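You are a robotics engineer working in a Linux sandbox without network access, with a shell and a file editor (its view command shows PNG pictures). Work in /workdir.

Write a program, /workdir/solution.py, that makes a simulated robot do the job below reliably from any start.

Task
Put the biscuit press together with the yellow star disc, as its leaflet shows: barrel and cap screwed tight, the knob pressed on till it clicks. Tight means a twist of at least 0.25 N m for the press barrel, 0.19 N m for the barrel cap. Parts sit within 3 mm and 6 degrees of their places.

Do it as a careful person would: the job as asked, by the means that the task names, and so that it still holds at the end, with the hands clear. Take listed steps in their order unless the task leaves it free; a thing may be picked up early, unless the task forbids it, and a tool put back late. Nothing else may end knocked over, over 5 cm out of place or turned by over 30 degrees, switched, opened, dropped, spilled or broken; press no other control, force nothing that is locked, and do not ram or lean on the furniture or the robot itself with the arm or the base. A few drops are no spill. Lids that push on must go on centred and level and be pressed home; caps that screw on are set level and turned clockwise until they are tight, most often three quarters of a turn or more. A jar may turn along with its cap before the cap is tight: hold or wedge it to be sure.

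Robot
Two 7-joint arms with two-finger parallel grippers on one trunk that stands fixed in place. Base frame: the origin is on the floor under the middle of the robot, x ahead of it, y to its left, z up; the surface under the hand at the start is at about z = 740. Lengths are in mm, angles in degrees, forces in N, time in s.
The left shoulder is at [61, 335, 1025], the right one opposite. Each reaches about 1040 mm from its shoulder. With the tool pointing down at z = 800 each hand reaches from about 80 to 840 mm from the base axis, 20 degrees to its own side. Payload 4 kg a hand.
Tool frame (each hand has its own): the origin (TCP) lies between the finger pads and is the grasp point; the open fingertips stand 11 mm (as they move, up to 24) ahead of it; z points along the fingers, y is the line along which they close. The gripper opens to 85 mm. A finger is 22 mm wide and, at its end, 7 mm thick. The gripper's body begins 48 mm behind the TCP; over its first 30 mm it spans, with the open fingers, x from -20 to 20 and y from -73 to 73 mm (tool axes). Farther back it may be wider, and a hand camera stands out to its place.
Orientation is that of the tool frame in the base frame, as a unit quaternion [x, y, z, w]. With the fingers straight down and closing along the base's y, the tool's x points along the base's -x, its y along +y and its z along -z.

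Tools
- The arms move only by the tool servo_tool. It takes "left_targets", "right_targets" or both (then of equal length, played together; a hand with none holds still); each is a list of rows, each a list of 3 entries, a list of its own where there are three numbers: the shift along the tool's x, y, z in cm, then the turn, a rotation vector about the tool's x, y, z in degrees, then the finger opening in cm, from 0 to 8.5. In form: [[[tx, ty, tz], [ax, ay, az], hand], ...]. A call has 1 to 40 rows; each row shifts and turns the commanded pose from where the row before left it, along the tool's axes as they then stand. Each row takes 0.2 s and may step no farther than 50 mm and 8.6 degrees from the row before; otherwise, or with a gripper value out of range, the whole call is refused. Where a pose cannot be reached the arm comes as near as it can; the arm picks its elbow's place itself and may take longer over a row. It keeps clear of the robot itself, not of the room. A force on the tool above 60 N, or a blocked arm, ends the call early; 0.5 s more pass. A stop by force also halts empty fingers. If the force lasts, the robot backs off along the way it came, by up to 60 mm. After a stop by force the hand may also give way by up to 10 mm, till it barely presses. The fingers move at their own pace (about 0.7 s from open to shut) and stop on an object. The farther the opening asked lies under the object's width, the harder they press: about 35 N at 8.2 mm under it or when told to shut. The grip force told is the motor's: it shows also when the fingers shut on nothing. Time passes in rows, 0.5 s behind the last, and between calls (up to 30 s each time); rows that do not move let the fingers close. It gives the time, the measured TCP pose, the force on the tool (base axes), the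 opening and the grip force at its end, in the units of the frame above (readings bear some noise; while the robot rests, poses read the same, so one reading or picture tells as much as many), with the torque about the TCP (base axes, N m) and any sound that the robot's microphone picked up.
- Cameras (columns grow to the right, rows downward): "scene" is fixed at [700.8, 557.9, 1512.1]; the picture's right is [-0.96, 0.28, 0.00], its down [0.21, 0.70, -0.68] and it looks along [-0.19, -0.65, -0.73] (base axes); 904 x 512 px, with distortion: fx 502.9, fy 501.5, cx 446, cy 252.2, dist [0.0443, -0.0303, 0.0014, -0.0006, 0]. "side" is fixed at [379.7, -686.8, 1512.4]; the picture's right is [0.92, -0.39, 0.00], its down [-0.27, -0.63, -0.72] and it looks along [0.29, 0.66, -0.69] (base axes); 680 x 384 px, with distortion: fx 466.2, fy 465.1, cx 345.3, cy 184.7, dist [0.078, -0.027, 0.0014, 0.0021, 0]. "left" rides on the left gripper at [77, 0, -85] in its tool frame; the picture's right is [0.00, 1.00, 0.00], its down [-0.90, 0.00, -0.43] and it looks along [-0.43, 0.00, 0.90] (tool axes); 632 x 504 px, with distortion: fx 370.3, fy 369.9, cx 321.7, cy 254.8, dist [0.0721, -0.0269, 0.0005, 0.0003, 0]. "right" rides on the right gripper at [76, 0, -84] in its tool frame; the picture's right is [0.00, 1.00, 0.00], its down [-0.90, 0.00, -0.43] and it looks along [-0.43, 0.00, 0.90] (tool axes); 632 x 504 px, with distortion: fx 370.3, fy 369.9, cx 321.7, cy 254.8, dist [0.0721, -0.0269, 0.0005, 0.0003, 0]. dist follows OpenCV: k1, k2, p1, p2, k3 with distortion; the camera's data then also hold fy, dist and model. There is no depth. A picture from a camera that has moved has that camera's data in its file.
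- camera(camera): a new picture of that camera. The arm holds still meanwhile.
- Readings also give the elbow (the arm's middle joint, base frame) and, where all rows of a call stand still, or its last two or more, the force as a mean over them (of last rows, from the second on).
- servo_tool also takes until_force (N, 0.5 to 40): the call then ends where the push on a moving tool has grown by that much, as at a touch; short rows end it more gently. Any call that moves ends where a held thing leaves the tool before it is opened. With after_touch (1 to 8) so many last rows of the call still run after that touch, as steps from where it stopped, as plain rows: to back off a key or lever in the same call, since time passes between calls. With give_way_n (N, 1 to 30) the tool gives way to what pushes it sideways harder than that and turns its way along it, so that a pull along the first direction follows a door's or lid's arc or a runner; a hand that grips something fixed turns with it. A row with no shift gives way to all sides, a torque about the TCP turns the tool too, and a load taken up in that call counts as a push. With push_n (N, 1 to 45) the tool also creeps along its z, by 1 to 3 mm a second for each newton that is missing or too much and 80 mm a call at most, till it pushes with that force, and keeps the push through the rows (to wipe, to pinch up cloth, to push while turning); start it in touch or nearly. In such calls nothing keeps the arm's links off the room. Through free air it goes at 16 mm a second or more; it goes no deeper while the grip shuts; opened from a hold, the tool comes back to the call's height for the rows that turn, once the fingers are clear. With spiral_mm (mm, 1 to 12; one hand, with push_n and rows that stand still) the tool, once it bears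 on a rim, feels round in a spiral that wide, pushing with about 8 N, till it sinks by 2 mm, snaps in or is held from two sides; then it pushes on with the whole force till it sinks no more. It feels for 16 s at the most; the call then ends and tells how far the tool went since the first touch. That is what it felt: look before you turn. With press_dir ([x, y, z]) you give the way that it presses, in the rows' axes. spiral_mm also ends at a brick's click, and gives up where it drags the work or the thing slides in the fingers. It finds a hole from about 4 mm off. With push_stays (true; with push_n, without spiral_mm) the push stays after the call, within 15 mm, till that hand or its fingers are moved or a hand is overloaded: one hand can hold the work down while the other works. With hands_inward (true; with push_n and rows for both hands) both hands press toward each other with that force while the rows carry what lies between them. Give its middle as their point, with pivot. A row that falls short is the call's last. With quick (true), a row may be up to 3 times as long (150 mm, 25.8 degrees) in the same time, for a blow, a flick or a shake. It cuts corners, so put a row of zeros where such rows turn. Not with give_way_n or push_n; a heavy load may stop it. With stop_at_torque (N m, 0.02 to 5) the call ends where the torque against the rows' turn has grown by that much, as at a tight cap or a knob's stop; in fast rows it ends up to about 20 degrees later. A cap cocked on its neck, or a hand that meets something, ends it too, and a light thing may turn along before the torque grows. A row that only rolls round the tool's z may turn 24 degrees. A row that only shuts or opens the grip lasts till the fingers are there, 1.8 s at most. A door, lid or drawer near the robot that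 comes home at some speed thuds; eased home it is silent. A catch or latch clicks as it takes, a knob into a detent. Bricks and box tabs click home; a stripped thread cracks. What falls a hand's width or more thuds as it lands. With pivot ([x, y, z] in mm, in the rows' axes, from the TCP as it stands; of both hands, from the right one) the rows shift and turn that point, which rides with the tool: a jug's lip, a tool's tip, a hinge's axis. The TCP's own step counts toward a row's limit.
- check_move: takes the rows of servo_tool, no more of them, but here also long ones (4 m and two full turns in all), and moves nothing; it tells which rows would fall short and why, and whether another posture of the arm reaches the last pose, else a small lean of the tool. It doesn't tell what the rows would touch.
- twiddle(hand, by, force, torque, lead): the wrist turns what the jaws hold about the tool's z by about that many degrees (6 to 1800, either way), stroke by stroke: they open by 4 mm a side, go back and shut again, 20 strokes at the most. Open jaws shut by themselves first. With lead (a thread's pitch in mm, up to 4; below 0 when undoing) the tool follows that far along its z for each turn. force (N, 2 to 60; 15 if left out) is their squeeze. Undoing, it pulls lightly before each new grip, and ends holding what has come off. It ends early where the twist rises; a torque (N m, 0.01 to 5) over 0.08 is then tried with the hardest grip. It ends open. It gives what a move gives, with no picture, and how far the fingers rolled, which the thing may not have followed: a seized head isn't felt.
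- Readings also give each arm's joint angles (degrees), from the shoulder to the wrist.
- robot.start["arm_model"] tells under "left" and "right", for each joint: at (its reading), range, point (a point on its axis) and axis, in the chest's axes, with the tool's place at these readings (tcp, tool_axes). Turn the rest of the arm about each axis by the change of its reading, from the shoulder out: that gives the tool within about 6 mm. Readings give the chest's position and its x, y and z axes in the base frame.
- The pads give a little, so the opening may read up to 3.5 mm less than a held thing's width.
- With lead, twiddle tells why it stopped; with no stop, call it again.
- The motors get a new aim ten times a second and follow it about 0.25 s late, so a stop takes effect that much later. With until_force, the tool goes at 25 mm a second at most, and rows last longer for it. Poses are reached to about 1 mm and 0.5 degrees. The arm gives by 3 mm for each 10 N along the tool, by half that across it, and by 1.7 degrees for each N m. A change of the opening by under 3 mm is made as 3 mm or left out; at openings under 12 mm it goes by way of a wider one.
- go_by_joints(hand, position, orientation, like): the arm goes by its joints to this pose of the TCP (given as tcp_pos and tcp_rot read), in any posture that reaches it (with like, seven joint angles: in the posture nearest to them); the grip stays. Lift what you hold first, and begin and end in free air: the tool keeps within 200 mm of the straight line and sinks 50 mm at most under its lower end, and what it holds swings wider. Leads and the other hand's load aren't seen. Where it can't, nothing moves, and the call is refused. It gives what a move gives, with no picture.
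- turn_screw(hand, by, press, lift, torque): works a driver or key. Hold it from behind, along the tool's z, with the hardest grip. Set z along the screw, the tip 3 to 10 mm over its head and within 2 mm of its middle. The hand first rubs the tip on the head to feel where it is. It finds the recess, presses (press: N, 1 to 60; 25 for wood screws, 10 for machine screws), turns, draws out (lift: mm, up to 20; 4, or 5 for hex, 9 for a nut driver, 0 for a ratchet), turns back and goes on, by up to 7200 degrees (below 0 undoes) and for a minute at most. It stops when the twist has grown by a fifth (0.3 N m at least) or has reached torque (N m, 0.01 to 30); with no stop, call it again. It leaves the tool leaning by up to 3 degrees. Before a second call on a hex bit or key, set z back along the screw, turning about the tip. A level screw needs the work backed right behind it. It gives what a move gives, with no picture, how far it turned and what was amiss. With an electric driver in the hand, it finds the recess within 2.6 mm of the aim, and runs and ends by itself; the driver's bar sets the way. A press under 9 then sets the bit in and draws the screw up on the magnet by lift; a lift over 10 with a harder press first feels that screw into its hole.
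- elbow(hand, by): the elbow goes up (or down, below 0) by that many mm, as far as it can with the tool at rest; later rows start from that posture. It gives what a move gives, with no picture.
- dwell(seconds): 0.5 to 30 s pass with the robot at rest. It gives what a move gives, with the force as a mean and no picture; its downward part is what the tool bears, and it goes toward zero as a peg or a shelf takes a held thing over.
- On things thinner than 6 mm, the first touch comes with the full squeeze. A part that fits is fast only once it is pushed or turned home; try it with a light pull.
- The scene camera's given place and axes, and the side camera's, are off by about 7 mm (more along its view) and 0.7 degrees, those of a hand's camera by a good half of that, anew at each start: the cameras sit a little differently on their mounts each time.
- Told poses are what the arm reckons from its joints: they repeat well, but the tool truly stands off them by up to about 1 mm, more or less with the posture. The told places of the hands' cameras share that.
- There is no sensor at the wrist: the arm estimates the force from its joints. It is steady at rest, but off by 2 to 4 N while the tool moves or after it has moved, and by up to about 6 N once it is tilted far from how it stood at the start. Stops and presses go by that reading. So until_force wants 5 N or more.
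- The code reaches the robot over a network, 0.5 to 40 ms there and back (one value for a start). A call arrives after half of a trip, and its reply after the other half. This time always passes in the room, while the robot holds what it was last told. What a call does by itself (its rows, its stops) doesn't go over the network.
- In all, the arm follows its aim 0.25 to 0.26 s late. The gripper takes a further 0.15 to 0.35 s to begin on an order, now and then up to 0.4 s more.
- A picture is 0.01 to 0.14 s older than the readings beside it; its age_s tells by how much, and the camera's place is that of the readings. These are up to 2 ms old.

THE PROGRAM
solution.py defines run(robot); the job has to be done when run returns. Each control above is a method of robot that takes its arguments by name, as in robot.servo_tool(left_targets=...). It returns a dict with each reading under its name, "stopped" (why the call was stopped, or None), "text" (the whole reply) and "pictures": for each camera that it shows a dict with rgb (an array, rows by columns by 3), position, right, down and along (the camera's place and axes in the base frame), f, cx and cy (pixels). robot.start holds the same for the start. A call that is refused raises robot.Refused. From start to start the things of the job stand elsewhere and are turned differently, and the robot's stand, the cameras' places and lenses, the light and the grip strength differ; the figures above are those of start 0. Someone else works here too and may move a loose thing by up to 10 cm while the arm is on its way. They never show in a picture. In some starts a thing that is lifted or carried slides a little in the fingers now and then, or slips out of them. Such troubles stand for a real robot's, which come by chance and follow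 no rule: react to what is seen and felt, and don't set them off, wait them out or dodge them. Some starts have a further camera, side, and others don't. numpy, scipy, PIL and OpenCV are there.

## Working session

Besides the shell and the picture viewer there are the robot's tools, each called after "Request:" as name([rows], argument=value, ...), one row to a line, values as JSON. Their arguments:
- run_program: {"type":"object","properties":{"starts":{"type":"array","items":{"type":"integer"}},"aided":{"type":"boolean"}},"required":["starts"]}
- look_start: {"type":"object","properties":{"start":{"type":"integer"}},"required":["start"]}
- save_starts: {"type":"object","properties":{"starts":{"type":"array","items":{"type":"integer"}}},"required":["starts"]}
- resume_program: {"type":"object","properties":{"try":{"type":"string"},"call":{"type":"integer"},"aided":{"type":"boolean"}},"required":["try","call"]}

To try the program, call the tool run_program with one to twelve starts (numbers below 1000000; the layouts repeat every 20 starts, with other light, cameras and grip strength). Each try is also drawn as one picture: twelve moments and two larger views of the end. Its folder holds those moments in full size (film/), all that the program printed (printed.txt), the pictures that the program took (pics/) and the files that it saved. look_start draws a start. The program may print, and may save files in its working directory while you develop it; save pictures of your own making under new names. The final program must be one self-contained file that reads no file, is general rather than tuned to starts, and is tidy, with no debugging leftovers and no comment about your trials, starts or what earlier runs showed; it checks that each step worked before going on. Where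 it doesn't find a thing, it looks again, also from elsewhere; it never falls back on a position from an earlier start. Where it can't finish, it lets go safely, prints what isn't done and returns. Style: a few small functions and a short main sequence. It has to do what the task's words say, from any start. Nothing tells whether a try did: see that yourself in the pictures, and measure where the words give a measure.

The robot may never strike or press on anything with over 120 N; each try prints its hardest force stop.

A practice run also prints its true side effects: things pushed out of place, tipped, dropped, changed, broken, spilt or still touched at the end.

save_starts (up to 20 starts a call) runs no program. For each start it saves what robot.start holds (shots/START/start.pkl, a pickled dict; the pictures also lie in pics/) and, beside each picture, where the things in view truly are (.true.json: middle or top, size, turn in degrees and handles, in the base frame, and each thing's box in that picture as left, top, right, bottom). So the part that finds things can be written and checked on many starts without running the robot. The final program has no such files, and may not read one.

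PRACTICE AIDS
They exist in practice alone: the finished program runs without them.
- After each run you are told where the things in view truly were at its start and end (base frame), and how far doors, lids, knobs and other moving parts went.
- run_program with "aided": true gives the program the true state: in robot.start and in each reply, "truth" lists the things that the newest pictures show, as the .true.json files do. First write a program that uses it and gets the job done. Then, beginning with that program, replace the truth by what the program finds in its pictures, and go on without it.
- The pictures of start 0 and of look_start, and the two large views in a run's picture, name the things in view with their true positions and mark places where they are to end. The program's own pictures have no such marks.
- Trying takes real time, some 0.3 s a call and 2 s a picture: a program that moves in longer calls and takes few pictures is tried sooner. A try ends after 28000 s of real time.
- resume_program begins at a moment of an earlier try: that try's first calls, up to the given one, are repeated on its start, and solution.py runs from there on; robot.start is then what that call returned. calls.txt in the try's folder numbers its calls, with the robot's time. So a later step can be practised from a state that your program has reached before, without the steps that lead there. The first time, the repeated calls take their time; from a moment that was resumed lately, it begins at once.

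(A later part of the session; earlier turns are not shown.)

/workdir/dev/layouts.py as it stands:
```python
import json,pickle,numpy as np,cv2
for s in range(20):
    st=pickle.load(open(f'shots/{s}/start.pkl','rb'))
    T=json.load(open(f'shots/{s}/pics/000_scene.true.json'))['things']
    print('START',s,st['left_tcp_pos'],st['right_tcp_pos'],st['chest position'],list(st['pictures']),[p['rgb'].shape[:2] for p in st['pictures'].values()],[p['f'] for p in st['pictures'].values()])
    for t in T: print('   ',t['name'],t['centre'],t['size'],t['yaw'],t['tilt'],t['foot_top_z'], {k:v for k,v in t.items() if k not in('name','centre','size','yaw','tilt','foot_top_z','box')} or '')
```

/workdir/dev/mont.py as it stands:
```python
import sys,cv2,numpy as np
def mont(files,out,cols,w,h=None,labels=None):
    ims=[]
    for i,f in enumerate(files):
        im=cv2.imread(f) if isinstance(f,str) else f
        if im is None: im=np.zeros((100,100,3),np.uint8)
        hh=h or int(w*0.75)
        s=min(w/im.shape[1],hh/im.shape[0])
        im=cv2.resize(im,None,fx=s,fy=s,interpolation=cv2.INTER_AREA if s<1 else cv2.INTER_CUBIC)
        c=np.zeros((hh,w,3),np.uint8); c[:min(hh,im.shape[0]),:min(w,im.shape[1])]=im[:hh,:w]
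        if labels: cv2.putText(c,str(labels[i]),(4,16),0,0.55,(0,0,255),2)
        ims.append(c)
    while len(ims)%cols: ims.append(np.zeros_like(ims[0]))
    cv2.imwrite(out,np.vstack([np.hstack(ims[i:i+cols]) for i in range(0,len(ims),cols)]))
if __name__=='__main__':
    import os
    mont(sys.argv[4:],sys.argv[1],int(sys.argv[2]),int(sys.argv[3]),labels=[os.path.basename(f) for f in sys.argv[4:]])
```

```bash
cd /workdir; python3 dev/layouts.py; ls runs/002_start0/pics | head -60; ls runs/013_start18/pics | wc -l; cat shots/0/pics/000_left.true.json | head -c 2500
```

```text
START 0 [444.4, 118.6, 1064.9] [459.5, -290.3, 1064.4] [0.1, -0.1, 1024.7] ['scene', 'right', 'left', 'side'] [(512, 904), (504, 632), (504, 632), (384, 680)] [502.9, 370.3, 370.3, 466.2]
    biscuit press foot [582.0, -317.0, 752.0] [58.0, 58.0, 25.0] -86.0 0 [740.0, 765.0] 
    yellow star disc [625.0, -225.0, 761.0] [47.0, 47.0, 5.0] 90.0 0 [759.0, 764.0] 
    press plunger [691.0, 64.0, 813.0] [39.0, 39.0, 147.0] -171.0 0 [740.0, 887.0] 
    press barrel [503.0, -102.0, 763.0] [47.0, 47.0, 115.0] 157.0 90 [740.0, 787.0] 
    barrel cap [651.0, 244.0, 750.0] [57.0, 57.0, 20.0] 109.0 0 [740.0, 760.0] 
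    plunger knob [511.0, 40.0, 754.0] [36.0, 36.0, 29.0] 77.0 0 [740.0, 769.0] 
    pink flower disc [547.0, -225.0, 761.0] [47.0, 47.0, 5.0] 90.0 0 [759.0, 764.0] 
    disc rest [625.0, -225.0, 749.0] [210.0, 52.0, 19.0] -180.0 0 [740.0, 759.0] 
    green clover disc [703.0, -225.0, 761.0] [47.0, 47.0, 5.0] 90.0 0 [759.0, 764.0] 
    pressing block [530.0, 385.0, 752.0] [48.0, 48.0, 24.0] 90.0 0 [740.0, 764.0] 
    pressing block [620.0, 385.0, 752.0] [48.0, 48.0, 24.0] 90.0 0 [740.0, 764.0] 
    biscuit press leaflet [845.0, -260.0, 873.0] [420.0, 193.0, 265.0] -89.0 0 [740.0, 1005.0] 
START 1 [523.1, 147.5, 1013.4] [527.7, -353.8, 1022.6] [0.1, -0.0, 1024.9] ['scene', 'right', 'left', 'side'] [(512, 904), (504, 632), (504, 632), (384, 680)] [685.3, 370.3, 370.3, 428.6]
    biscuit press foot [612.0, -165.0, 752.0] [58.0, 58.0, 25.0] 78.0 0 [740.0, 765.0] 
    yellow star disc [681.0, -310.0, 761.0] [47.0, 47.0, 5.0] 81.0 0 [759.0, 764.0] 
    press plunger [687.0, -221.0, 813.0] [39.0, 39.0, 147.0] -102.0 0 [740.0, 887.0] 
    press barrel [437.0, -1.0, 763.0] [47.0, 47.0, 115.0] 48.0 90 [740.0, 787.0] 
    barrel cap [617.0, -8.0, 750.0] [57.0, 57.0, 20.0] -42.0 0 [740.0, 760.0] 
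    plunger knob [763.0, -28.0, 754.0] [36.0, 36.0, 29.0] 108.0 0 [740.0, 769.0] 
    pink flower disc [604.0, -298.0, 761.0] [47.0, 47.0, 5.0] 81.0 0 [759.0, 764.0] 
    disc rest [681.0, -310.0, 749.0] [210.0, 52.0, 19.0] 171.0 0 [740.0, 759.0] 
    pressing block [580.0, 335.0, 752.0] [48.0, 48.0, 24.0] 90.0 0 [740.0, 764.0] 
    green clover disc [758.0, -322.0, 761.0] [47.0, 47.0, 5.0] 81.0 0 [759.0, 764.0] 
    pressing block [670.0, 335.0, 752.0] [48.0, 48.0, 24.0] 90.0 0 [740.0, 764.0] 
    thrust collar [755.0, 335.0, 744.0] [30.0, 30.0, 9.0] 90.0 0 [740.0, 749.0] 
    strainer plate [590.0, 440.0, 748.0] [68.0, 68.0, 16.0] 90.0 0 [740.0, 756.0] 
    pressing plate [710.0, 440.0, 753.0] [71.0, 71.0, 26.0] 90.0 0 [740.0, 766.0] 
    biscuit press leaflet [930.0, -320.0, 873.0] [420.0, 193.0, 265.0] -92.0 0 [740.0, 1005.0] 
START 2 [410.9, 205.1, 1076.9] [518.6, -160.6, 999.9] [-0.0, -0.2, 1024.7] ['scene', 'right', 'left', 'side'] [(512, 904), (504, 632), (504, 632), (384, 680)] [685.3, 370.3, 370.3, 524.6]
    biscuit press foot [650.0, 178.0, 752.0] [58.0, 58.0, 25.0] -165.0 0 [740.0, 765.0] 
    yellow star disc [588.0, -277.0, 761.0] [47.0, 47.0, 5.0] 92.0 0 [759.0, 764.0] 
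    press plunger [780.0, -49.0, 813.0] [39.0, 39.0, 147.0] -141.0 0 [740.0, 887.0] 
    press barrel [630.0, -71.0, 763.0] [47.0, 47.0, 115.0] 177.0 90 [740.0, 787.0] 
    barrel cap [656.0, -180.0, 750.0] [57.0, 57.0, 20.0] -167.0 0 [740.0, 760.0] 
    plunger knob [736.0, -206.0, 754.0] [36.0, 36.0, 29.0] -171.0 0 [740.0, 769.0] 
    pink flower disc [510.0, -280.0, 761.0] [47.0, 47.0, 5.0] 92.0 0 [759.0, 764.0] 
    disc rest [588.0, -277.0, 749.0] [210.0, 52.0, 19.0] -178.0 0 [740.0, 759.0] 
    green clover disc [666.0, -274.0, 761.0] [47.0, 47.0, 5.0] 92.0 0 [759.0, 764.0] 
    pressing block [580.0, 335.0, 752.0] [48.0, 48.0, 24.0] 90.0 0 [740.0, 764.0] 
    pressing block [670.0, 335.0, 752.0] [48.0, 48.0, 24.0] 90.0 0 [740.0, 764.0] 
    strainer plate [590.0, 440.0, 748.0] [68.0, 68.0, 16.0] 90.0 0 [740.0, 756.0] 
START 3 [532.8, 107.5, 1017.0] [474.2, -450.6, 1070.9] [-0.0, 0.0, 1024.7] ['scene', 'right', 'left', 'side'] [(512, 904), (504, 632), (504, 632), (384, 680)] [601.5, 370.3, 370.3, 524.6]
    biscuit press foot [668.0, -209.0, 752.0] [58.0, 58.0, 25.0] 10.0 0 [740.0, 765.0] 
    yellow star disc [599.0, -376.0, 761.0] [47.0, 47.0, 5.0] 71.0 0 [759.0, 764.0] 
    press plunger [671.0, -125.0, 813.0] [39.0, 39.0, 147.0] 48.0 0 [740.0, 887.0] 
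    press barrel [637.0, 103.0, 763.0] [47.0, 47.0, 115.0] -17.0 90 [740.0, 787.0] 
    barrel cap [756.0, -211.0, 750.0] [57.0, 57.0, 20.0] 110.0 0 [740.0, 760.0] 
    plunger knob [519.0, -75.0, 754.0] [36.0, 36.0, 29.0] 37.0 0 [740.0, 769.0] 
    pressing block [580.0, 285.0, 752.0] [48.0, 48.0, 24.0] 90.0 0 [740.0, 764.0] 
    pink flower disc [526.0, -350.0, 761.0] [47.0, 47.0, 5.0] 71.0 0 [759.0, 764.0] 
    pressing block [670.0, 285.0, 752.0] [48.0, 48.0, 24.0] 90.0 0 [740.0, 764.0] 
    disc rest [599.0, -376.0, 749.0] [210.0, 52.0, 19.0] 161.0 0 [740.0, 759.0] 
    green clover disc [673.0, -402.0, 761.0] [47.0, 47.0, 5.0] 71.0 0 [759.0, 764.0] 
    thrust collar [755.0, 285.0, 744.0] [30.0, 30.0, 9.0] 90.0 0 [740.0, 749.0] 
    strainer plate [590.0, 390.0, 748.0] [68.0, 68.0, 16.0] 90.0 0 [740.0, 756.0] 
    pressing plate [710.0, 390.0, 753.0] [71.0, 71.0, 26.0] 90.0 0 [740.0, 766.0] 
START 4 [417.2, 193.4, 1080.1] [470.0, -272.8, 1074.1] [-0.1, -0.1, 1024.7] ['scene', 'right', 'left', 'side'] [(512, 904), (504, 632), (504, 632), (384, 680)] [685.3, 370.3, 370.3, 524.6]
    biscuit press foot [548.0, 57.0, 752.0] [58.0, 58.0, 25.0] -12.0 0 [740.0, 765.0] 
    yellow star disc [724.0, -247.0, 761.0] [47.0, 47.0, 5.0] 89.0 0 [759.0, 764.0] 
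    press plunger [583.0, -164.0, 813.0] [39.0, 39.0, 147.0] -11.0 0 [740.0, 887.0] 
    press barrel [794.0, -111.0, 763.0] [47.0, 47.0, 115.0] 96.0 90 [740.0, 787.0] 
    barrel cap [697.0, -60.0, 750.0] [57.0, 57.0, 20.0] -38.0 0 [740.0, 760.0] 
    plunger knob [771.0, 234.0, 754.0] [36.0, 36.0, 29.0] 5.0 0 [740.0, 769.0] 
    pink flower disc [646.0, -246.0, 761.0] [47.0, 47.0, 5.0] 89.0 0 [759.0, 764.0] 
    pressing block [580.0, 385.0, 752.0] [48.0, 48.0, 24.0] 90.0 0 [740.0, 764.0] 
    disc rest [724.0, -247.0, 749.0] [210.0, 52.0, 19.0] 179.0 0 [740.0, 759.0] 
START 5 [437.1, 142.3, 1045.4] [414.1, -200.1, 1084.6] [-0.1, -0.1, 1024.5] ['scene', 'right', 'left', 'side'] [(512, 904), (504, 632), (504, 632), (384, 680)] [685.3, 370.3, 370.3, 524.6]
    biscuit press foot [638.0, -73.0, 752.0] [58.0, 58.0, 25.0] -77.0 0 [740.0, 765.0] 
    yellow star disc [694.0, -295.0, 761.0] [47.0, 47.0, 5.0] 78.0 0 [759.0, 764.0] 
    press plunger [778.0, 93.0, 813.0] [39.0, 39.0, 147.0] -135.0 0 [740.0, 887.0] 
    press barrel [494.0, -139.0, 763.0] [47.0, 47.0, 115.0] -30.0 90 [740.0, 787.0] 
    barrel cap [479.0, -22.0, 750.0] [57.0, 57.0, 20.0] -105.0 0 [740.0, 760.0] 
    plunger knob [733.0, -197.0, 754.0] [36.0, 36.0, 29.0] -58.0 0 [740.0, 769.0] 
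    pressing block [580.0, 335.0, 752.0] [48.0, 48.0, 24.0] 90.0 0 [740.0, 764.0] 
    pink flower disc [618.0, -279.0, 761.0] [47.0, 47.0, 5.0] 78.0 0 [759.0, 764.0] 
    pressing block [670.0, 335.0, 752.0] [48.0, 48.0, 24.0] 90.0 0 [740.0, 764.0] 
    disc rest [694.0, -295.0, 749.0] [210.0, 52.0, 19.0] 168.0 0 [740.0, 759.0] 
START 6 [498.5, 215.1, 984.3] [420.3, -185.0, 1074.0] [-0.0, -0.1, 1025.0] ['scene', 'right', 'left', 'side'] [(512, 904), (504, 632), (504, 632), (384, 680)] [685.3, 370.3, 370.3, 524.6]
    biscuit press foot [609.0, 11.0, 752.0] [58.0, 58.0, 25.0] 109.0 0 [740.0, 765.0] 
    yellow star disc [620.0, -213.0, 761.0] [47.0, 47.0, 5.0] 122.0 0 [759.0, 764.0] 
    press plunger [497.0, -16.0, 813.0] [39.0, 39.0, 147.0] 99.0 0 [740.0, 887.0] 
    press barrel [746.0, -57.0, 763.0] [47.0, 47.0, 115.0] -68.0 90 [740.0, 787.0] 
    barrel cap [523.0, 157.0, 750.0] [57.0, 57.0, 20.0] 176.0 0 [740.0, 760.0] 
    plunger knob [630.0, -62.0, 754.0] [36.0, 36.0, 29.0] -98.0 0 [740.0, 769.0] 
    pressing block [530.0, 335.0, 752.0] [48.0, 48.0, 24.0] 90.0 0 [740.0, 764.0] 
    pressing block [620.0, 335.0, 752.0] [48.0, 48.0, 24.0] 90.0 0 [740.0, 764.0] 
    strainer plate [540.0, 440.0, 748.0] [68.0, 68.0, 16.0] 90.0 0 [740.0, 756.0] 
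    thrust collar [705.0, 335.0, 744.0] [30.0, 30.0, 9.0] 90.0 0 [740.0, 749.0] 
    pink flower disc [554.0, -254.0, 761.0] [47.0, 47.0, 5.0] 122.0 0 [759.0, 764.0] 
    pressing plate [660.0, 440.0, 753.0] [71.0, 71.0, 26.0] 90.0 0 [740.0, 766.0] 
    disc rest [620.0, -213.0, 749.0] [210.0, 52.0, 19.0] -148.0 0 [740.0, 759.0] 
    green clover disc [686.0, -172.0, 761.0] [47.0, 47.0, 5.0] 122.0 0 [759.0, 764.0] 
    carton leaflet [886.0, 130.0, 873.0] [420.0, 193.0, 265.0] 90.0 0 [740.0, 1005.0] 
START 7 [445.6, 110.9, 1089.1] [453.9, -299.2, 1079.7] [-0.0, -0.0, 1024.9] ['scene', 'right', 'left', 'side'] [(512, 904), (504, 632), (504, 632), (384, 680)] [663.6, 370.3, 370.3, 524.6]
    biscuit press foot [646.0, 32.0, 752.0] [58.0, 58.0, 25.0] -57.0 0 [740.0, 765.0] 
    yellow star disc [575.0, -251.0, 761.0] [47.0, 47.0, 5.0] 55.0 0 [759.0, 764.0] 
    press plunger [736.0, -235.0, 813.0] [39.0, 39.0, 147.0] 30.0 0 [740.0, 887.0] 
    press barrel [529.0, -51.0, 763.0] [47.0, 47.0, 115.0] -63.0 90 [740.0, 787.0] 
    barrel cap [667.0, -97.0, 750.0] [57.0, 57.0, 20.0] 63.0 0 [740.0, 760.0] 
    plunger knob [748.0, 10.0, 754.0] [36.0, 36.0, 29.0] -46.0 0 [740.0, 769.0] 
    pink flower disc [512.0, -206.0, 761.0] [47.0, 47.0, 5.0] 55.0 0 [759.0, 764.0] 
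    disc rest [575.0, -251.0, 749.0] [210.0, 52.0, 19.0] 145.0 0 [740.0, 759.0] 
    green clover disc [639.0, -296.0, 761.0] [47.0, 47.0, 5.0] 55.0 0 [759.0, 764.0] 
    pressing block [580.0, 335.0, 752.0] [48.0, 48.0, 24.0] 90.0 0 [740.0, 764.0] 
START 8 [480.9, 253.3, 1080.3] [508.7, -189.4, 986.7] [-0.2, -0.1, 1024.8] ['scene', 'right', 'left', 'side'] [(512, 904), (504, 632), (504, 632), (384, 680)] [685.3, 370.3, 370.3, 524.6]
    biscuit press foot [583.0, 69.0, 752.0] [58.0, 58.0, 25.0] 6.0 0 [740.0, 765.0] 
    yellow star disc [715.0, -208.0, 761.0] [47.0, 47.0, 5.0] 107.0 0 [759.0, 764.0] 
    press plunger [645.0, -14.0, 813.0] [39.0, 39.0, 147.0] 159.0 0 [740.0, 887.0] 
    press barrel [734.0, 23.0, 763.0] [47.0, 47.0, 115.0] -91.0 90 [740.0, 787.0] 
    barrel cap [512.0, -65.0, 750.0] [57.0, 57.0, 20.0] 158.0 0 [740.0, 760.0] 
    plunger knob [723.0, -79.0, 754.0] [36.0, 36.0, 29.0] -128.0 0 [740.0, 769.0] 
    pink flower disc [641.0, -232.0, 761.0] [47.0, 47.0, 5.0] 107.0 0 [759.0, 764.0] 
    disc rest [715.0, -208.0, 749.0] [210.0, 52.0, 19.0] -163.0 0 [740.0, 759.0] 
    green clover disc [790.0, -185.0, 761.0] [47.0, 47.0, 5.0] 107.0 0 [759.0, 764.0] 
    pressing block [580.0, 435.0, 752.0] [48.0, 48.0, 24.0] 90.0 0 [740.0, 764.0] 
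    pressing block [670.0, 435.0, 752.0] [48.0, 48.0, 24.0] 90.0 0 [740.0, 764.0] 
START 9 [476.3, 262.7, 1073.5] [530.1, -118.0, 1022.2] [0.0, 0.2, 1024.8] ['scene', 'right', 'left', 'side'] [(512, 904), (504, 632), (504, 632), (384, 680)] [685.3, 370.3, 370.3, 524.6]
    biscuit press foot [739.0, 147.0, 752.0] [58.0, 58.0, 25.0] 110.0 0 [740.0, 765.0] 
    yellow star disc [596.0, -280.0, 761.0] [47.0, 47.0, 5.0] 77.0 0 [759.0, 764.0] 
    press plunger [772.0, -140.0, 813.0] [39.0, 39.0, 147.0] -14.0 0 [740.0, 887.0] 
    press barrel [679.0, -17.0, 763.0] [47.0, 47.0, 115.0] 60.0 90 [740.0, 787.0] 
    barrel cap [539.0, 118.0, 750.0] [57.0, 57.0, 20.0] -151.0 0 [740.0, 760.0] 
    plunger knob [531.0, 32.0, 754.0] [36.0, 36.0, 29.0] 149.0 0 [740.0, 769.0] 
    pink flower disc [520.0, -262.0, 761.0] [47.0, 47.0, 5.0] 77.0 0 [759.0, 764.0] 
    disc rest [596.0, -280.0, 749.0] [210.0, 52.0, 19.0] 167.0 0 [740.0, 759.0] 
    pressing block [580.0, 335.0, 752.0] [48.0, 48.0, 24.0] 90.0 0 [740.0, 764.0] 
    green clover disc [672.0, -298.0, 761.0] [47.0, 47.0, 5.0] 77.0 0 [759.0, 764.0] 
    pressing block [670.0, 335.0, 752.0] [48.0, 48.0, 24.0] 90.0 0 [740.0, 764.0] 
    strainer plate [590.0, 440.0, 748.0] [68.0, 68.0, 16.0] 90.0 0 [740.0, 756.0] 
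    thrust collar [755.0, 335.0, 744.0] [30.0, 30.0, 9.0] 90.0 0 [740.0, 749.0] 
    pressing plate [710.0, 440.0, 753.0] [71.0, 71.0, 26.0] 90.0 0 [740.0, 766.0] 
START 10 [498.9, 215.8, 1034.1] [532.0, -332.6, 981.9] [-0.0, -0.1, 1024.8] ['scene', 'right', 'left', 'side'] [(512, 904), (504, 632), (504, 632), (384, 680)] [685.3, 370.3, 370.3, 524.6]
    biscuit press foot [622.0, -110.0, 752.0] [58.0, 58.0, 25.0] -165.0 0 [740.0, 765.0] 
    yellow star disc [657.0, -386.0, 761.0] [47.0, 47.0, 5.0] 101.0 0 [759.0, 764.0] 
    press plunger [754.0, -38.0, 813.0] [39.0, 39.0, 147.0] -16.0 0 [740.0, 887.0] 
    press barrel [583.0, -243.0, 763.0] [47.0, 47.0, 115.0] -18.0 90 [740.0, 787.0] 
    barrel cap [611.0, 68.0, 750.0] [57.0, 57.0, 20.0] -96.0 0 [740.0, 760.0] 
    plunger knob [699.0, -167.0, 754.0] [36.0, 36.0, 29.0] -148.0 0 [740.0, 769.0] 
    pink flower disc [580.0, -401.0, 761.0] [47.0, 47.0, 5.0] 101.0 0 [759.0, 764.0] 
    disc rest [657.0, -386.0, 749.0] [210.0, 52.0, 19.0] -169.0 0 [740.0, 759.0] 
    pressing block [580.0, 235.0, 752.0] [48.0, 48.0, 24.0] 90.0 0 [740.0, 764.0] 
    green clover disc [733.0, -371.0, 761.0] [47.0, 47.0, 5.0] 101.0 0 [759.0, 764.0] 
    strainer plate [590.0, 340.0, 748.0] [68.0, 68.0, 16.0] 90.0 0 [740.0, 756.0] 
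    pressing block [670.0, 235.0, 752.0] [48.0, 48.0, 24.0] 90.0 0 [740.0, 764.0] 
    pressing plate [710.0, 340.0, 753.0] [71.0, 71.0, 26.0] 90.0 0 [740.0, 766.0] 
    thrust collar [755.0, 235.0, 744.0] [30.0, 30.0, 9.0] 90.0 0 [740.0, 749.0] 
    biscuit press leaflet [912.0, -446.0, 873.0] [420.0, 193.0, 265.0] -89.0 0 [740.0, 1005.0] 
START 11 [502.9, 206.9, 1003.2] [512.8, -179.7, 1040.3] [0.1, -0.1, 1024.6] ['scene', 'right', 'left', 'side'] [(512, 904), (504, 632), (504, 632), (384, 680)] [681.3, 370.3, 370.3, 524.6]
    biscuit press foot [642.0, -32.0, 752.0] [58.0, 58.0, 25.0] -14.0 0 [740.0, 765.0] 
    yellow star disc [522.0, -308.0, 761.0] [47.0, 47.0, 5.0] 66.0 0 [759.0, 764.0] 
    press plunger [723.0, 11.0, 813.0] [39.0, 39.0, 147.0] 103.0 0 [740.0, 887.0] 
    press barrel [440.0, -138.0, 763.0] [47.0, 47.0, 115.0] -31.0 90 [740.0, 787.0] 
    barrel cap [644.0, 69.0, 750.0] [57.0, 57.0, 20.0] -82.0 0 [740.0, 760.0] 
    plunger knob [700.0, -238.0, 754.0] [36.0, 36.0, 29.0] 106.0 0 [740.0, 769.0] 
    pressing block [530.0, 285.0, 752.0] [48.0, 48.0, 24.0] 90.0 0 [740.0, 764.0] 
    pressing block [620.0, 285.0, 752.0] [48.0, 48.0, 24.0] 90.0 0 [740.0, 764.0] 
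    pink flower disc [450.0, -277.0, 761.0] [47.0, 47.0, 5.0] 66.0 0 [759.0, 764.0] 
    strainer plate [540.0, 390.0, 748.0] [68.0, 68.0, 16.0] 90.0 0 [740.0, 756.0] 
    disc rest [522.0, -308.0, 749.0] [210.0, 52.0, 19.0] 156.0 0 [740.0, 759.0] 
    green clover disc [593.0, -339.0, 761.0] [47.0, 47.0, 5.0] 66.0 0 [759.0, 764.0] 
    thrust collar [705.0, 285.0, 744.0] [30.0, 30.0, 9.0] 90.0 0 [740.0, 749.0] 
    pressing plate [660.0, 390.0, 753.0] [71.0, 71.0, 26.0] 90.0 0 [740.0, 766.0] 
START 12 [528.0, 129.0, 991.5] [465.6, -280.2, 1008.5] [0.1, 0.0, 1024.8] ['scene', 'right', 'left', 'side'] [(512, 904), (504, 632), (504, 632), (384, 680)] [685.3, 370.3, 370.3, 416.6]
    biscuit press foot [506.0, -210.0, 752.0] [58.0, 58.0, 25.0] -87.0 0 [740.0, 765.0] 
    yellow star disc [625.0, -125.0, 761.0] [47.0, 47.0, 5.0] 90.0 0 [759.0, 764.0] 
    press plunger [579.0, 195.0, 813.0] [39.0, 39.0, 147.0] -123.0 0 [740.0, 887.0] 
    press barrel [700.0, 246.0, 763.0] [47.0, 47.0, 115.0] 168.0 90 [740.0, 787.0] 
    barrel cap [702.0, 72.0, 750.0] [57.0, 57.0, 20.0] 155.0 0 [740.0, 760.0] 
    plunger knob [558.0, 94.0, 754.0] [36.0, 36.0, 29.0] -96.0 0 [740.0, 769.0] 
    pink flower disc [547.0, -125.0, 761.0] [47.0, 47.0, 5.0] 90.0 0 [759.0, 764.0] 
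    disc rest [625.0, -125.0, 749.0] [210.0, 52.0, 19.0] -180.0 0 [740.0, 759.0] 
    green clover disc [703.0, -125.0, 761.0] [47.0, 47.0, 5.0] 90.0 0 [759.0, 764.0] 
    pressing block [530.0, 485.0, 752.0] [48.0, 48.0, 24.0] 90.0 0 [740.0, 764.0] 
    carton leaflet [886.0, 280.0, 873.0] [420.0, 193.0, 265.0] 90.0 0 [740.0, 1005.0] 
    pressing block [620.0, 485.0, 752.0] [48.0, 48.0, 24.0] 90.0 0 [740.0, 764.0] 
    biscuit press leaflet [873.0, -193.0, 873.0] [420.0, 193.0, 265.0] -86.0 0 [740.0, 1005.0] 
START 13 [514.9, 172.3, 1035.5] [522.4, -346.7, 990.8] [0.1, -0.0, 1024.8] ['scene', 'right', 'left', 'side'] [(512, 904), (504, 632), (504, 632), (384, 680)] [685.3, 370.3, 370.3, 524.6]
    biscuit press foot [547.0, -154.0, 752.0] [58.0, 58.0, 25.0] -142.0 0 [740.0, 765.0] 
    yellow star disc [531.0, -261.0, 761.0] [47.0, 47.0, 5.0] 102.0 0 [759.0, 764.0] 
    press plunger [628.0, 115.0, 813.0] [39.0, 39.0, 147.0] -107.0 0 [740.0, 887.0] 
    press barrel [625.0, 218.0, 763.0] [47.0, 47.0, 115.0] -23.0 90 [740.0, 787.0] 
    barrel cap [377.0, -114.0, 750.0] [57.0, 57.0, 20.0] -88.0 0 [740.0, 760.0] 
    plunger knob [692.0, -45.0, 754.0] [36.0, 36.0, 29.0] -115.0 0 [740.0, 769.0] 
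    pink flower disc [455.0, -277.0, 761.0] [47.0, 47.0, 5.0] 102.0 0 [759.0, 764.0] 
    disc rest [531.0, -261.0, 749.0] [210.0, 52.0, 19.0] -168.0 0 [740.0, 759.0] 
    green clover disc [607.0, -245.0, 761.0] [47.0, 47.0, 5.0] 102.0 0 [759.0, 764.0] 
    pressing block [530.0, 385.0, 752.0] [48.0, 48.0, 24.0] 90.0 0 [740.0, 764.0] 
    pressing block [620.0, 385.0, 752.0] [48.0, 48.0, 24.0] 90.0 0 [740.0, 764.0] 
    biscuit press leaflet [874.0, -263.0, 873.0] [420.0, 193.0, 265.0] -91.0 0 [740.0, 1005.0] 
    thrust collar [705.0, 385.0, 744.0] [30.0, 30.0, 9.0] 90.0 0 [740.0, 749.0] 
    strainer plate [540.0, 490.0, 748.0] [68.0, 68.0, 16.0] 90.0 0 [740.0, 756.0] 
    carton leaflet [886.0, 180.0, 873.0] [420.0, 193.0, 265.0] 90.0 0 [740.0, 1005.0] 
START 14 [500.4, 211.0, 1000.7] [422.4, -181.5, 1091.6] [-0.0, -0.0, 1024.9] ['scene', 'right', 'left', 'side'] [(512, 904), (504, 632), (504, 632), (384, 680)] [685.3, 370.3, 370.3, 524.6]
    biscuit press foot [672.0, 91.0, 752.0] [58.0, 58.0, 25.0] -158.0 0 [740.0, 765.0] 
    yellow star disc [620.0, -234.0, 761.0] [47.0, 47.0, 5.0] 96.0 0 [759.0, 764.0] 
    press plunger [572.0, 49.0, 813.0] [39.0, 39.0, 147.0] 110.0 0 [740.0, 887.0] 
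    press barrel [353.0, 21.0, 763.0] [47.0, 47.0, 115.0] -169.0 90 [740.0, 787.0] 
    barrel cap [686.0, -122.0, 750.0] [57.0, 57.0, 20.0] -62.0 0 [740.0, 760.0] 
    plunger knob [468.0, 126.0, 754.0] [36.0, 36.0, 29.0] 40.0 0 [740.0, 769.0] 
    pressing block [530.0, 385.0, 752.0] [48.0, 48.0, 24.0] 90.0 0 [740.0, 764.0] 
    pressing block [620.0, 385.0, 752.0] [48.0, 48.0, 24.0] 90.0 0 [740.0, 764.0] 
    pink flower disc [543.0, -241.0, 761.0] [47.0, 47.0, 5.0] 96.0 0 [759.0, 764.0] 
    thrust collar [705.0, 385.0, 744.0] [30.0, 30.0, 9.0] 90.0 0 [740.0, 749.0] 
    strainer plate [540.0, 490.0, 748.0] [68.0, 68.0, 16.0] 90.0 0 [740.0, 756.0] 
    disc rest [620.0, -234.0, 749.0] [210.0, 52.0, 19.0] -174.0 0 [740.0, 759.0] 
    pressing plate [660.0, 490.0, 753.0] [71.0, 71.0, 26.0] 90.0 0 [740.0, 766.0] 
    green clover disc [698.0, -226.0, 761.0] [47.0, 47.0, 5.0] 96.0 0 [759.0, 764.0] 
    carton leaflet [886.0, 180.0, 873.0] [420.0, 193.0, 265.0] 90.0 0 [740.0, 1005.0] 
START 15 [514.8, 174.6, 987.8] [497.9, -217.9, 981.5] [0.0, 0.1, 1024.7] ['scene', 'right', 'left', 'side'] [(512, 904), (504, 632), (504, 632), (384, 680)] [678.2, 370.3, 370.3, 524.6]
    biscuit press foot [635.0, 23.0, 752.0] [58.0, 58.0, 25.0] 68.0 0 [740.0, 765.0] 
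    yellow star disc [614.0, -368.0, 761.0] [47.0, 47.0, 5.0] 66.0 0 [759.0, 764.0] 
    press plunger [764.0, -122.0, 813.0] [39.0, 39.0, 147.0] -178.0 0 [740.0, 887.0] 
    press barrel [620.0, -151.0, 763.0] [47.0, 47.0, 115.0] -37.0 90 [740.0, 787.0] 
    barrel cap [507.0, -159.0, 750.0] [57.0, 57.0, 20.0] 81.0 0 [740.0, 760.0] 
    plunger knob [523.0, 51.0, 754.0] [36.0, 36.0, 29.0] 121.0 0 [740.0, 769.0] 
    pink flower disc [543.0, -336.0, 761.0] [47.0, 47.0, 5.0] 66.0 0 [759.0, 764.0] 
    pressing block [580.0, 285.0, 752.0] [48.0, 48.0, 24.0] 90.0 0 [740.0, 764.0] 
    disc rest [614.0, -368.0, 749.0] [210.0, 52.0, 19.0] 156.0 0 [740.0, 759.0] 
    pressing block [670.0, 285.0, 752.0] [48.0, 48.0, 24.0] 90.0 0 [740.0, 764.0] 
    strainer plate [590.0, 390.0, 748.0] [68.0, 68.0, 16.0] 90.0 0 [740.0, 756.0] 
    green clover disc [686.0, -399.0, 761.0] [47.0, 47.0, 5.0] 66.0 0 [759.0, 764.0] 
    thrust collar [755.0, 285.0, 744.0] [30.0, 30.0, 9.0] 90.0 0 [740.0, 749.0] 
    pressing plate [710.0, 390.0, 753.0] [71.0, 71.0, 26.0] 90.0 0 [740.0, 766.0] 
START 16 [487.9, 350.0, 990.9] [523.4, -146.7, 1025.4] [0.0, 0.0, 1024.9] ['scene', 'right', 'left', 'side'] [(512, 904), (504, 632), (504, 632), (384, 680)] [600.2, 370.3, 370.3, 524.6]
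    biscuit press foot [736.0, 152.0, 752.0] [58.0, 58.0, 25.0] -119.0 0 [740.0, 765.0] 
    yellow star disc [619.0, -260.0, 761.0] [47.0, 47.0, 5.0] 87.0 0 [759.0, 764.0] 
    press plunger [629.0, -71.0, 813.0] [39.0, 39.0, 147.0] 162.0 0 [740.0, 887.0] 
    press barrel [741.0, -82.0, 763.0] [47.0, 47.0, 115.0] -8.0 90 [740.0, 787.0] 
    barrel cap [612.0, 106.0, 750.0] [57.0, 57.0, 20.0] 41.0 0 [740.0, 760.0] 
    plunger knob [814.0, -162.0, 754.0] [36.0, 36.0, 29.0] -20.0 0 [740.0, 769.0] 
    pressing block [630.0, 385.0, 752.0] [48.0, 48.0, 24.0] 90.0 0 [740.0, 764.0] 
    pink flower disc [541.0, -255.0, 761.0] [47.0, 47.0, 5.0] 87.0 0 [759.0, 764.0] 
    disc rest [619.0, -260.0, 749.0] [210.0, 52.0, 19.0] 177.0 0 [740.0, 759.0] 
    strainer plate [640.0, 490.0, 748.0] [68.0, 68.0, 16.0] 90.0 0 [740.0, 756.0] 
    pressing block [720.0, 385.0, 752.0] [48.0, 48.0, 24.0] 90.0 0 [740.0, 764.0] 
    green clover disc [697.0, -265.0, 761.0] [47.0, 47.0, 5.0] 87.0 0 [759.0, 764.0] 
    pressing plate [760.0, 490.0, 753.0] [71.0, 71.0, 26.0] 90.0 0 [740.0, 766.0] 
    thrust collar [805.0, 385.0, 744.0] [30.0, 30.0, 9.0] 90.0 0 [740.0, 749.0] 
START 17 [426.6, 170.2, 1082.1] [426.5, -171.5, 1064.8] [-0.0, 0.3, 1024.7] ['scene', 'right', 'left', 'side'] [(512, 904), (504, 632), (504, 632), (384, 680)] [685.3, 370.3, 370.3, 524.6]
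    biscuit press foot [715.0, -80.0, 752.0] [58.0, 58.0, 25.0] -99.0 0 [740.0, 765.0] 
    yellow star disc [551.0, -277.0, 761.0] [47.0, 47.0, 5.0] 59.0 0 [759.0, 764.0] 
    press plunger [620.0, -69.0, 813.0] [39.0, 39.0, 147.0] 171.0 0 [740.0, 887.0] 
    press barrel [496.0, -96.0, 763.0] [47.0, 47.0, 115.0] -19.0 90 [740.0, 787.0] 
    barrel cap [544.0, 38.0, 750.0] [57.0, 57.0, 20.0] -70.0 0 [740.0, 760.0] 
    plunger knob [542.0, 117.0, 754.0] [36.0, 36.0, 29.0] -43.0 0 [740.0, 769.0] 
    pink flower disc [485.0, -237.0, 761.0] [47.0, 47.0, 5.0] 59.0 0 [759.0, 764.0] 
    disc rest [551.0, -277.0, 749.0] [210.0, 52.0, 19.0] 149.0 0 [740.0, 759.0] 
    green clover disc [618.0, -318.0, 761.0] [47.0, 47.0, 5.0] 59.0 0 [759.0, 764.0] 
    pressing block [530.0, 385.0, 752.0] [48.0, 48.0, 24.0] 90.0 0 [740.0, 764.0] 
    pressing block [620.0, 385.0, 752.0] [48.0, 48.0, 24.0] 90.0 0 [740.0, 764.0] 
START 18 [498.4, 217.5, 1036.7] [510.4, -186.6, 993.8] [-0.2, 0.0, 1024.9] ['scene', 'right', 'left', 'side'] [(512, 904), (504, 632), (504, 632), (384, 680)] [484.5, 370.3, 370.3, 524.6]
    biscuit press foot [638.0, -70.0, 752.0] [58.0, 58.0, 25.0] -174.0 0 [740.0, 765.0] 
    yellow star disc [589.0, -243.0, 761.0] [47.0, 47.0, 5.0] 83.0 0 [759.0, 764.0] 
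    press plunger [460.0, 161.0, 813.0] [39.0, 39.0, 147.0] 159.0 0 [740.0, 887.0] 
    press barrel [525.0, -57.0, 763.0] [47.0, 47.0, 115.0] -86.0 90 [740.0, 787.0] 
    barrel cap [711.0, 222.0, 750.0] [57.0, 57.0, 20.0] -59.0 0 [740.0, 760.0] 
    plunger knob [514.0, 66.0, 754.0] [36.0, 36.0, 29.0] -58.0 0 [740.0, 769.0] 
    pink flower disc [511.0, -234.0, 761.0] [47.0, 47.0, 5.0] 83.0 0 [759.0, 764.0] 
    disc rest [589.0, -243.0, 749.0] [210.0, 52.0, 19.0] 173.0 0 [740.0, 759.0] 
    green clover disc [666.0, -253.0, 761.0] [47.0, 47.0, 5.0] 83.0 0 [759.0, 764.0] 
    pressing block [530.0, 385.0, 752.0] [48.0, 48.0, 24.0] 90.0 0 [740.0, 764.0] 
    pressing block [620.0, 385.0, 752.0] [48.0, 48.0, 24.0] 90.0 0 [740.0, 764.0] 
    thrust collar [705.0, 385.0, 744.0] [30.0, 30.0, 9.0] 90.0 0 [740.0, 749.0] 
    strainer plate [540.0, 490.0, 748.0] [68.0, 68.0, 16.0] 90.0 0 [740.0, 756.0] 
    biscuit press leaflet [892.0, -260.0, 873.0] [420.0, 193.0, 265.0] -90.0 0 [740.0, 1005.0] 
    pressing plate [660.0, 490.0, 753.0] [71.0, 71.0, 26.0] 90.0 0 [740.0, 766.0] 
START 19 [521.6, 153.4, 1022.3] [498.8, -215.3, 1035.6] [-0.1, -0.1, 1024.8] ['scene', 'right', 'left', 'side'] [(512, 904), (504, 632), (504, 632), (384, 680)] [613.2, 370.3, 370.3, 524.6]
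    biscuit press foot [582.0, -16.0, 752.0] [58.0, 58.0, 25.0] -180.0 0 [740.0, 765.0] 
    yellow star disc [581.0, -219.0, 761.0] [47.0, 47.0, 5.0] 122.0 0 [759.0, 764.0] 
    press plunger [552.0, -100.0, 813.0] [39.0, 39.0, 147.0] -84.0 0 [740.0, 887.0] 
    press barrel [638.0, 259.0, 763.0] [47.0, 47.0, 115.0] 161.0 90 [740.0, 787.0] 
    barrel cap [434.0, -52.0, 750.0] [57.0, 57.0, 20.0] 84.0 0 [740.0, 760.0] 
    plunger knob [589.0, 84.0, 754.0] [36.0, 36.0, 29.0] -12.0 0 [740.0, 769.0] 
    pink flower disc [515.0, -261.0, 761.0] [47.0, 47.0, 5.0] 122.0 0 [759.0, 764.0] 
    disc rest [581.0, -219.0, 749.0] [210.0, 52.0, 19.0] -148.0 0 [740.0, 759.0] 
    green clover disc [647.0, -178.0, 761.0] [47.0, 47.0, 5.0] 122.0 0 [759.0, 764.0] 
    pressing block [530.0, 435.0, 752.0] [48.0, 48.0, 24.0] 90.0 0 [740.0, 764.0] 
    pressing block [620.0, 435.0, 752.0] [48.0, 48.0, 24.0] 90.0 0 [740.0, 764.0] 
    biscuit press leaflet [869.0, -229.0, 873.0] [420.0, 193.0, 265.0] -92.0 0 [740.0, 1005.0] 
    carton leaflet [886.0, 230.0, 873.0] [420.0, 193.0, 265.0] 90.0 0 [740.0, 1005.0] 
    thrust collar [705.0, 435.0, 744.0] [30.0, 30.0, 9.0] 90.0 0 [740.0, 749.0] 
000_left.json
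000_left.png
000_right.json
000_right.png
000_scene.json
000_scene.png
000_side.json
000_side.png
002_right.json
002_right.png
004_right.json
004_right.png
006_right.json
006_right.png
010_right.json
010_right.png
012_right.json
012_right.png
014_right.json
014_right.png
017_right.json
017_right.png
019_right.json
019_right.png
023_left.json
023_left.png
025_left.json
025_left.png
029_left.json
029_left.png
032_left.json
032_left.png
035_left.json
035_left.png
96
{"time_s": 0.0, "things": [{"name": "biscuit press foot", "centre": [582.0, -317.0, 752.0], "size": [58.0, 58.0, 25.0], "yaw": -86.0, "tilt": 0, "foot_top_z": [740.0, 765.0]}, {"name": "yellow star disc", "centre": [625.0, -225.0, 761.0], "size": [47.0, 47.0, 5.0], "yaw": 90.0, "tilt": 0, "foot_top_z": [759.0, 764.0], "box": [10, 293, 56, 328]}, {"name": "press plunger", "centre": [691.0, 64.0, 813.0], "size": [39.0, 39.0, 147.0], "yaw": -171.0, "tilt": 0, "foot_top_z": [740.0, 887.0], "box": [262, 328, 295, 435]}, {"name": "press barrel", "centre": [503.0, -102.0, 763.0], "size": [47.0, 47.0, 115.0], "yaw": 157.0, "tilt": 90, "foot_top_z": [740.0, 787.0], "box": [77, 153, 148, 269]}, {"name": "barrel cap", "centre": [651.0, 244.0, 750.0], "size": [57.0, 57.0, 20.0], "yaw": 109.0, "tilt": 0, "foot_top_z": [740.0, 760.0], "box": [393, 295, 440, 337]}, {"name": "plunger knob", "centre": [511.0, 40.0, 754.0], "size": [36.0, 36.0, 29.0], "yaw": 77.0, "tilt": 0, "foot_top_z": [740.0, 769.0], "box": [231, 202, 265, 235]}, {"name": "pink flower disc", "centre": [547.0, -225.0, 761.0], "size": [47.0, 47.0, 5.0], "yaw": 90.0, "tilt": 0, "foot_top_z": [759.0, 764.0], "box": [-3, 231, 34, 271]}, {"name": "disc rest", "centre": [625.0, -225.0, 749.0], "size": [210.0, 52.0, 19.0], "yaw": -180.0, "tilt": 0, "foot_top_z": [740.0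, 759.0], "box": [-4, 222, 89, 372]}, {"name": "green clover disc", "centre": [703.0, -225.0, 761.0], "size": [47.0, 47.0, 5.0], "yaw": 90.0, "tilt": 0, "foot_top_z": [759.0, 764.0], "box": [32, 346, 74, 377]}, {"name": "pressing block", "centre": [530.0, 385.0, 752.0], "size": [48.0, 48.0, 24.0], "yaw": 90.0, "tilt": 0, "foot_top_z": [740.0, 764.0], "box": [527, 207, 585, 253]}, {"name": "pressing block", "centre": [620.0, 385.0, 752.0], "size": [48.0, 48.0, 24.0], "yaw": 90.0, "tilt": 0, "foot_top_z": [740.0, 764.0], "box": [511, 277, 562, 320]}, {"name": "biscuit press leaflet", "centre": [845.0, -260.0, 873.0], "size": [420.0, 193.0, 265.0], "yaw": -89.0, "tilt": 0, "foot_top_z": [740.0, 1005.0], "box": [-6, 372, 218, 517]}]}
```

```bash
cd /workdir; python3 dev/mont.py dev/m1.png 4 480 shots/0/pics/000_left.png shots/0/pics/000_right.png shots/1/pics/000_left.png shots/1/pics/000_right.png shots/2/pics/000_left.png shots/2/pics/000_right.png shots/3/pics/000_left.png shots/3/pics/000_right.png shots/4/pics/000_left.png shots/4/pics/000_right.png shots/6/pics/000_left.png shots/6/pics/000_right.png
```

```text
(no output)
```

View /workdir/dev/m1.png

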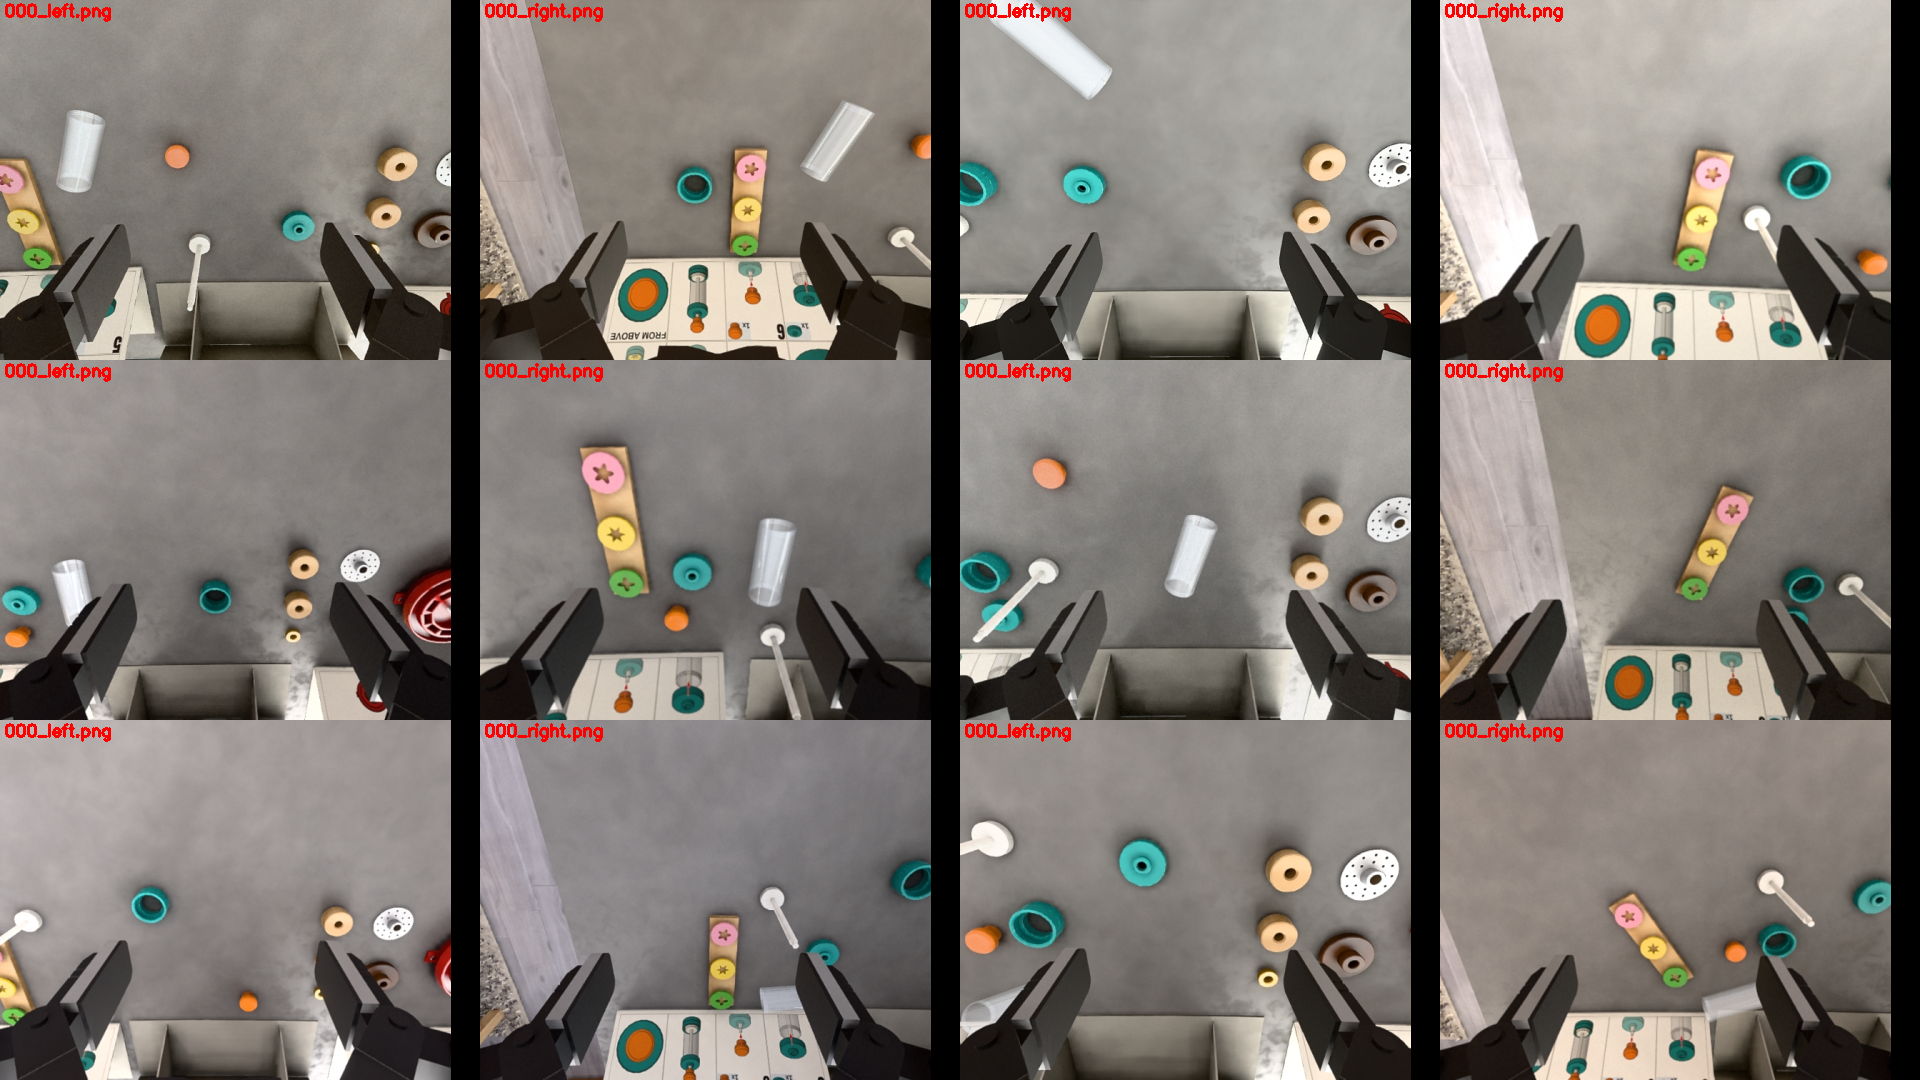

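```bash
cd /workdir; python3 dev/mont.py dev/m1.png 4 480 $(ls runs/002_start0/pics/*.png | grep -v 000_ | head -12); ls runs/0{03,04,08,09,10,11,12}_start5/pics/*.png | grep -v scene | grep -v side | grep -v 000_ 
```

```text
runs/003_start5/pics/025_right.png
runs/003_start5/pics/031_right.png
runs/003_start5/pics/037_right.png
runs/003_start5/pics/043_right.png
runs/003_start5/pics/049_right.png
runs/003_start5/pics/055_right.png
runs/003_start5/pics/065_right.png
runs/003_start5/pics/069_right.png
runs/003_start5/pics/072_right.png
runs/003_start5/pics/076_right.png
runs/003_start5/pics/078_right.png
runs/003_start5/pics/083_right.png
runs/004_start5/pics/084_right.png
runs/004_start5/pics/089_right.png
runs/004_start5/pics/095_right.png
runs/004_start5/pics/098_right.png
runs/004_start5/pics/104_right.png
runs/008_start5/pics/131_left.png
runs/008_start5/pics/134_left.png
runs/009_start5/pics/160_left.png
runs/009_start5/pics/162_left.png
runs/009_start5/pics/164_left.png
runs/009_start5/pics/166_left.png
runs/009_start5/pics/170_left.png
runs/009_start5/pics/172_left.png
runs/009_start5/pics/175_left.png
runs/009_start5/pics/179_left.png
runs/009_start5/pics/184_right.png
runs/009_start5/pics/187_right.png
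runs/009_start5/pics/191_right.png
runs/009_start5/pics/193_right.png
runs/010_start5/pics/201_right.png
runs/010_start5/pics/204_left.png
runs/010_start5/pics/209_right.png
runs/010_start5/pics/244_right.png
runs/010_start5/pics/250_right.png
runs/010_start5/pics/253_right.png
runs/010_start5/pics/256_right.png
runs/010_start5/pics/259_right.png
runs/010_start5/pics/262_right.png
runs/011_start5/pics/273_right.png
runs/011_start5/pics/280_right.png
runs/012_start5/pics/298_right.png
```

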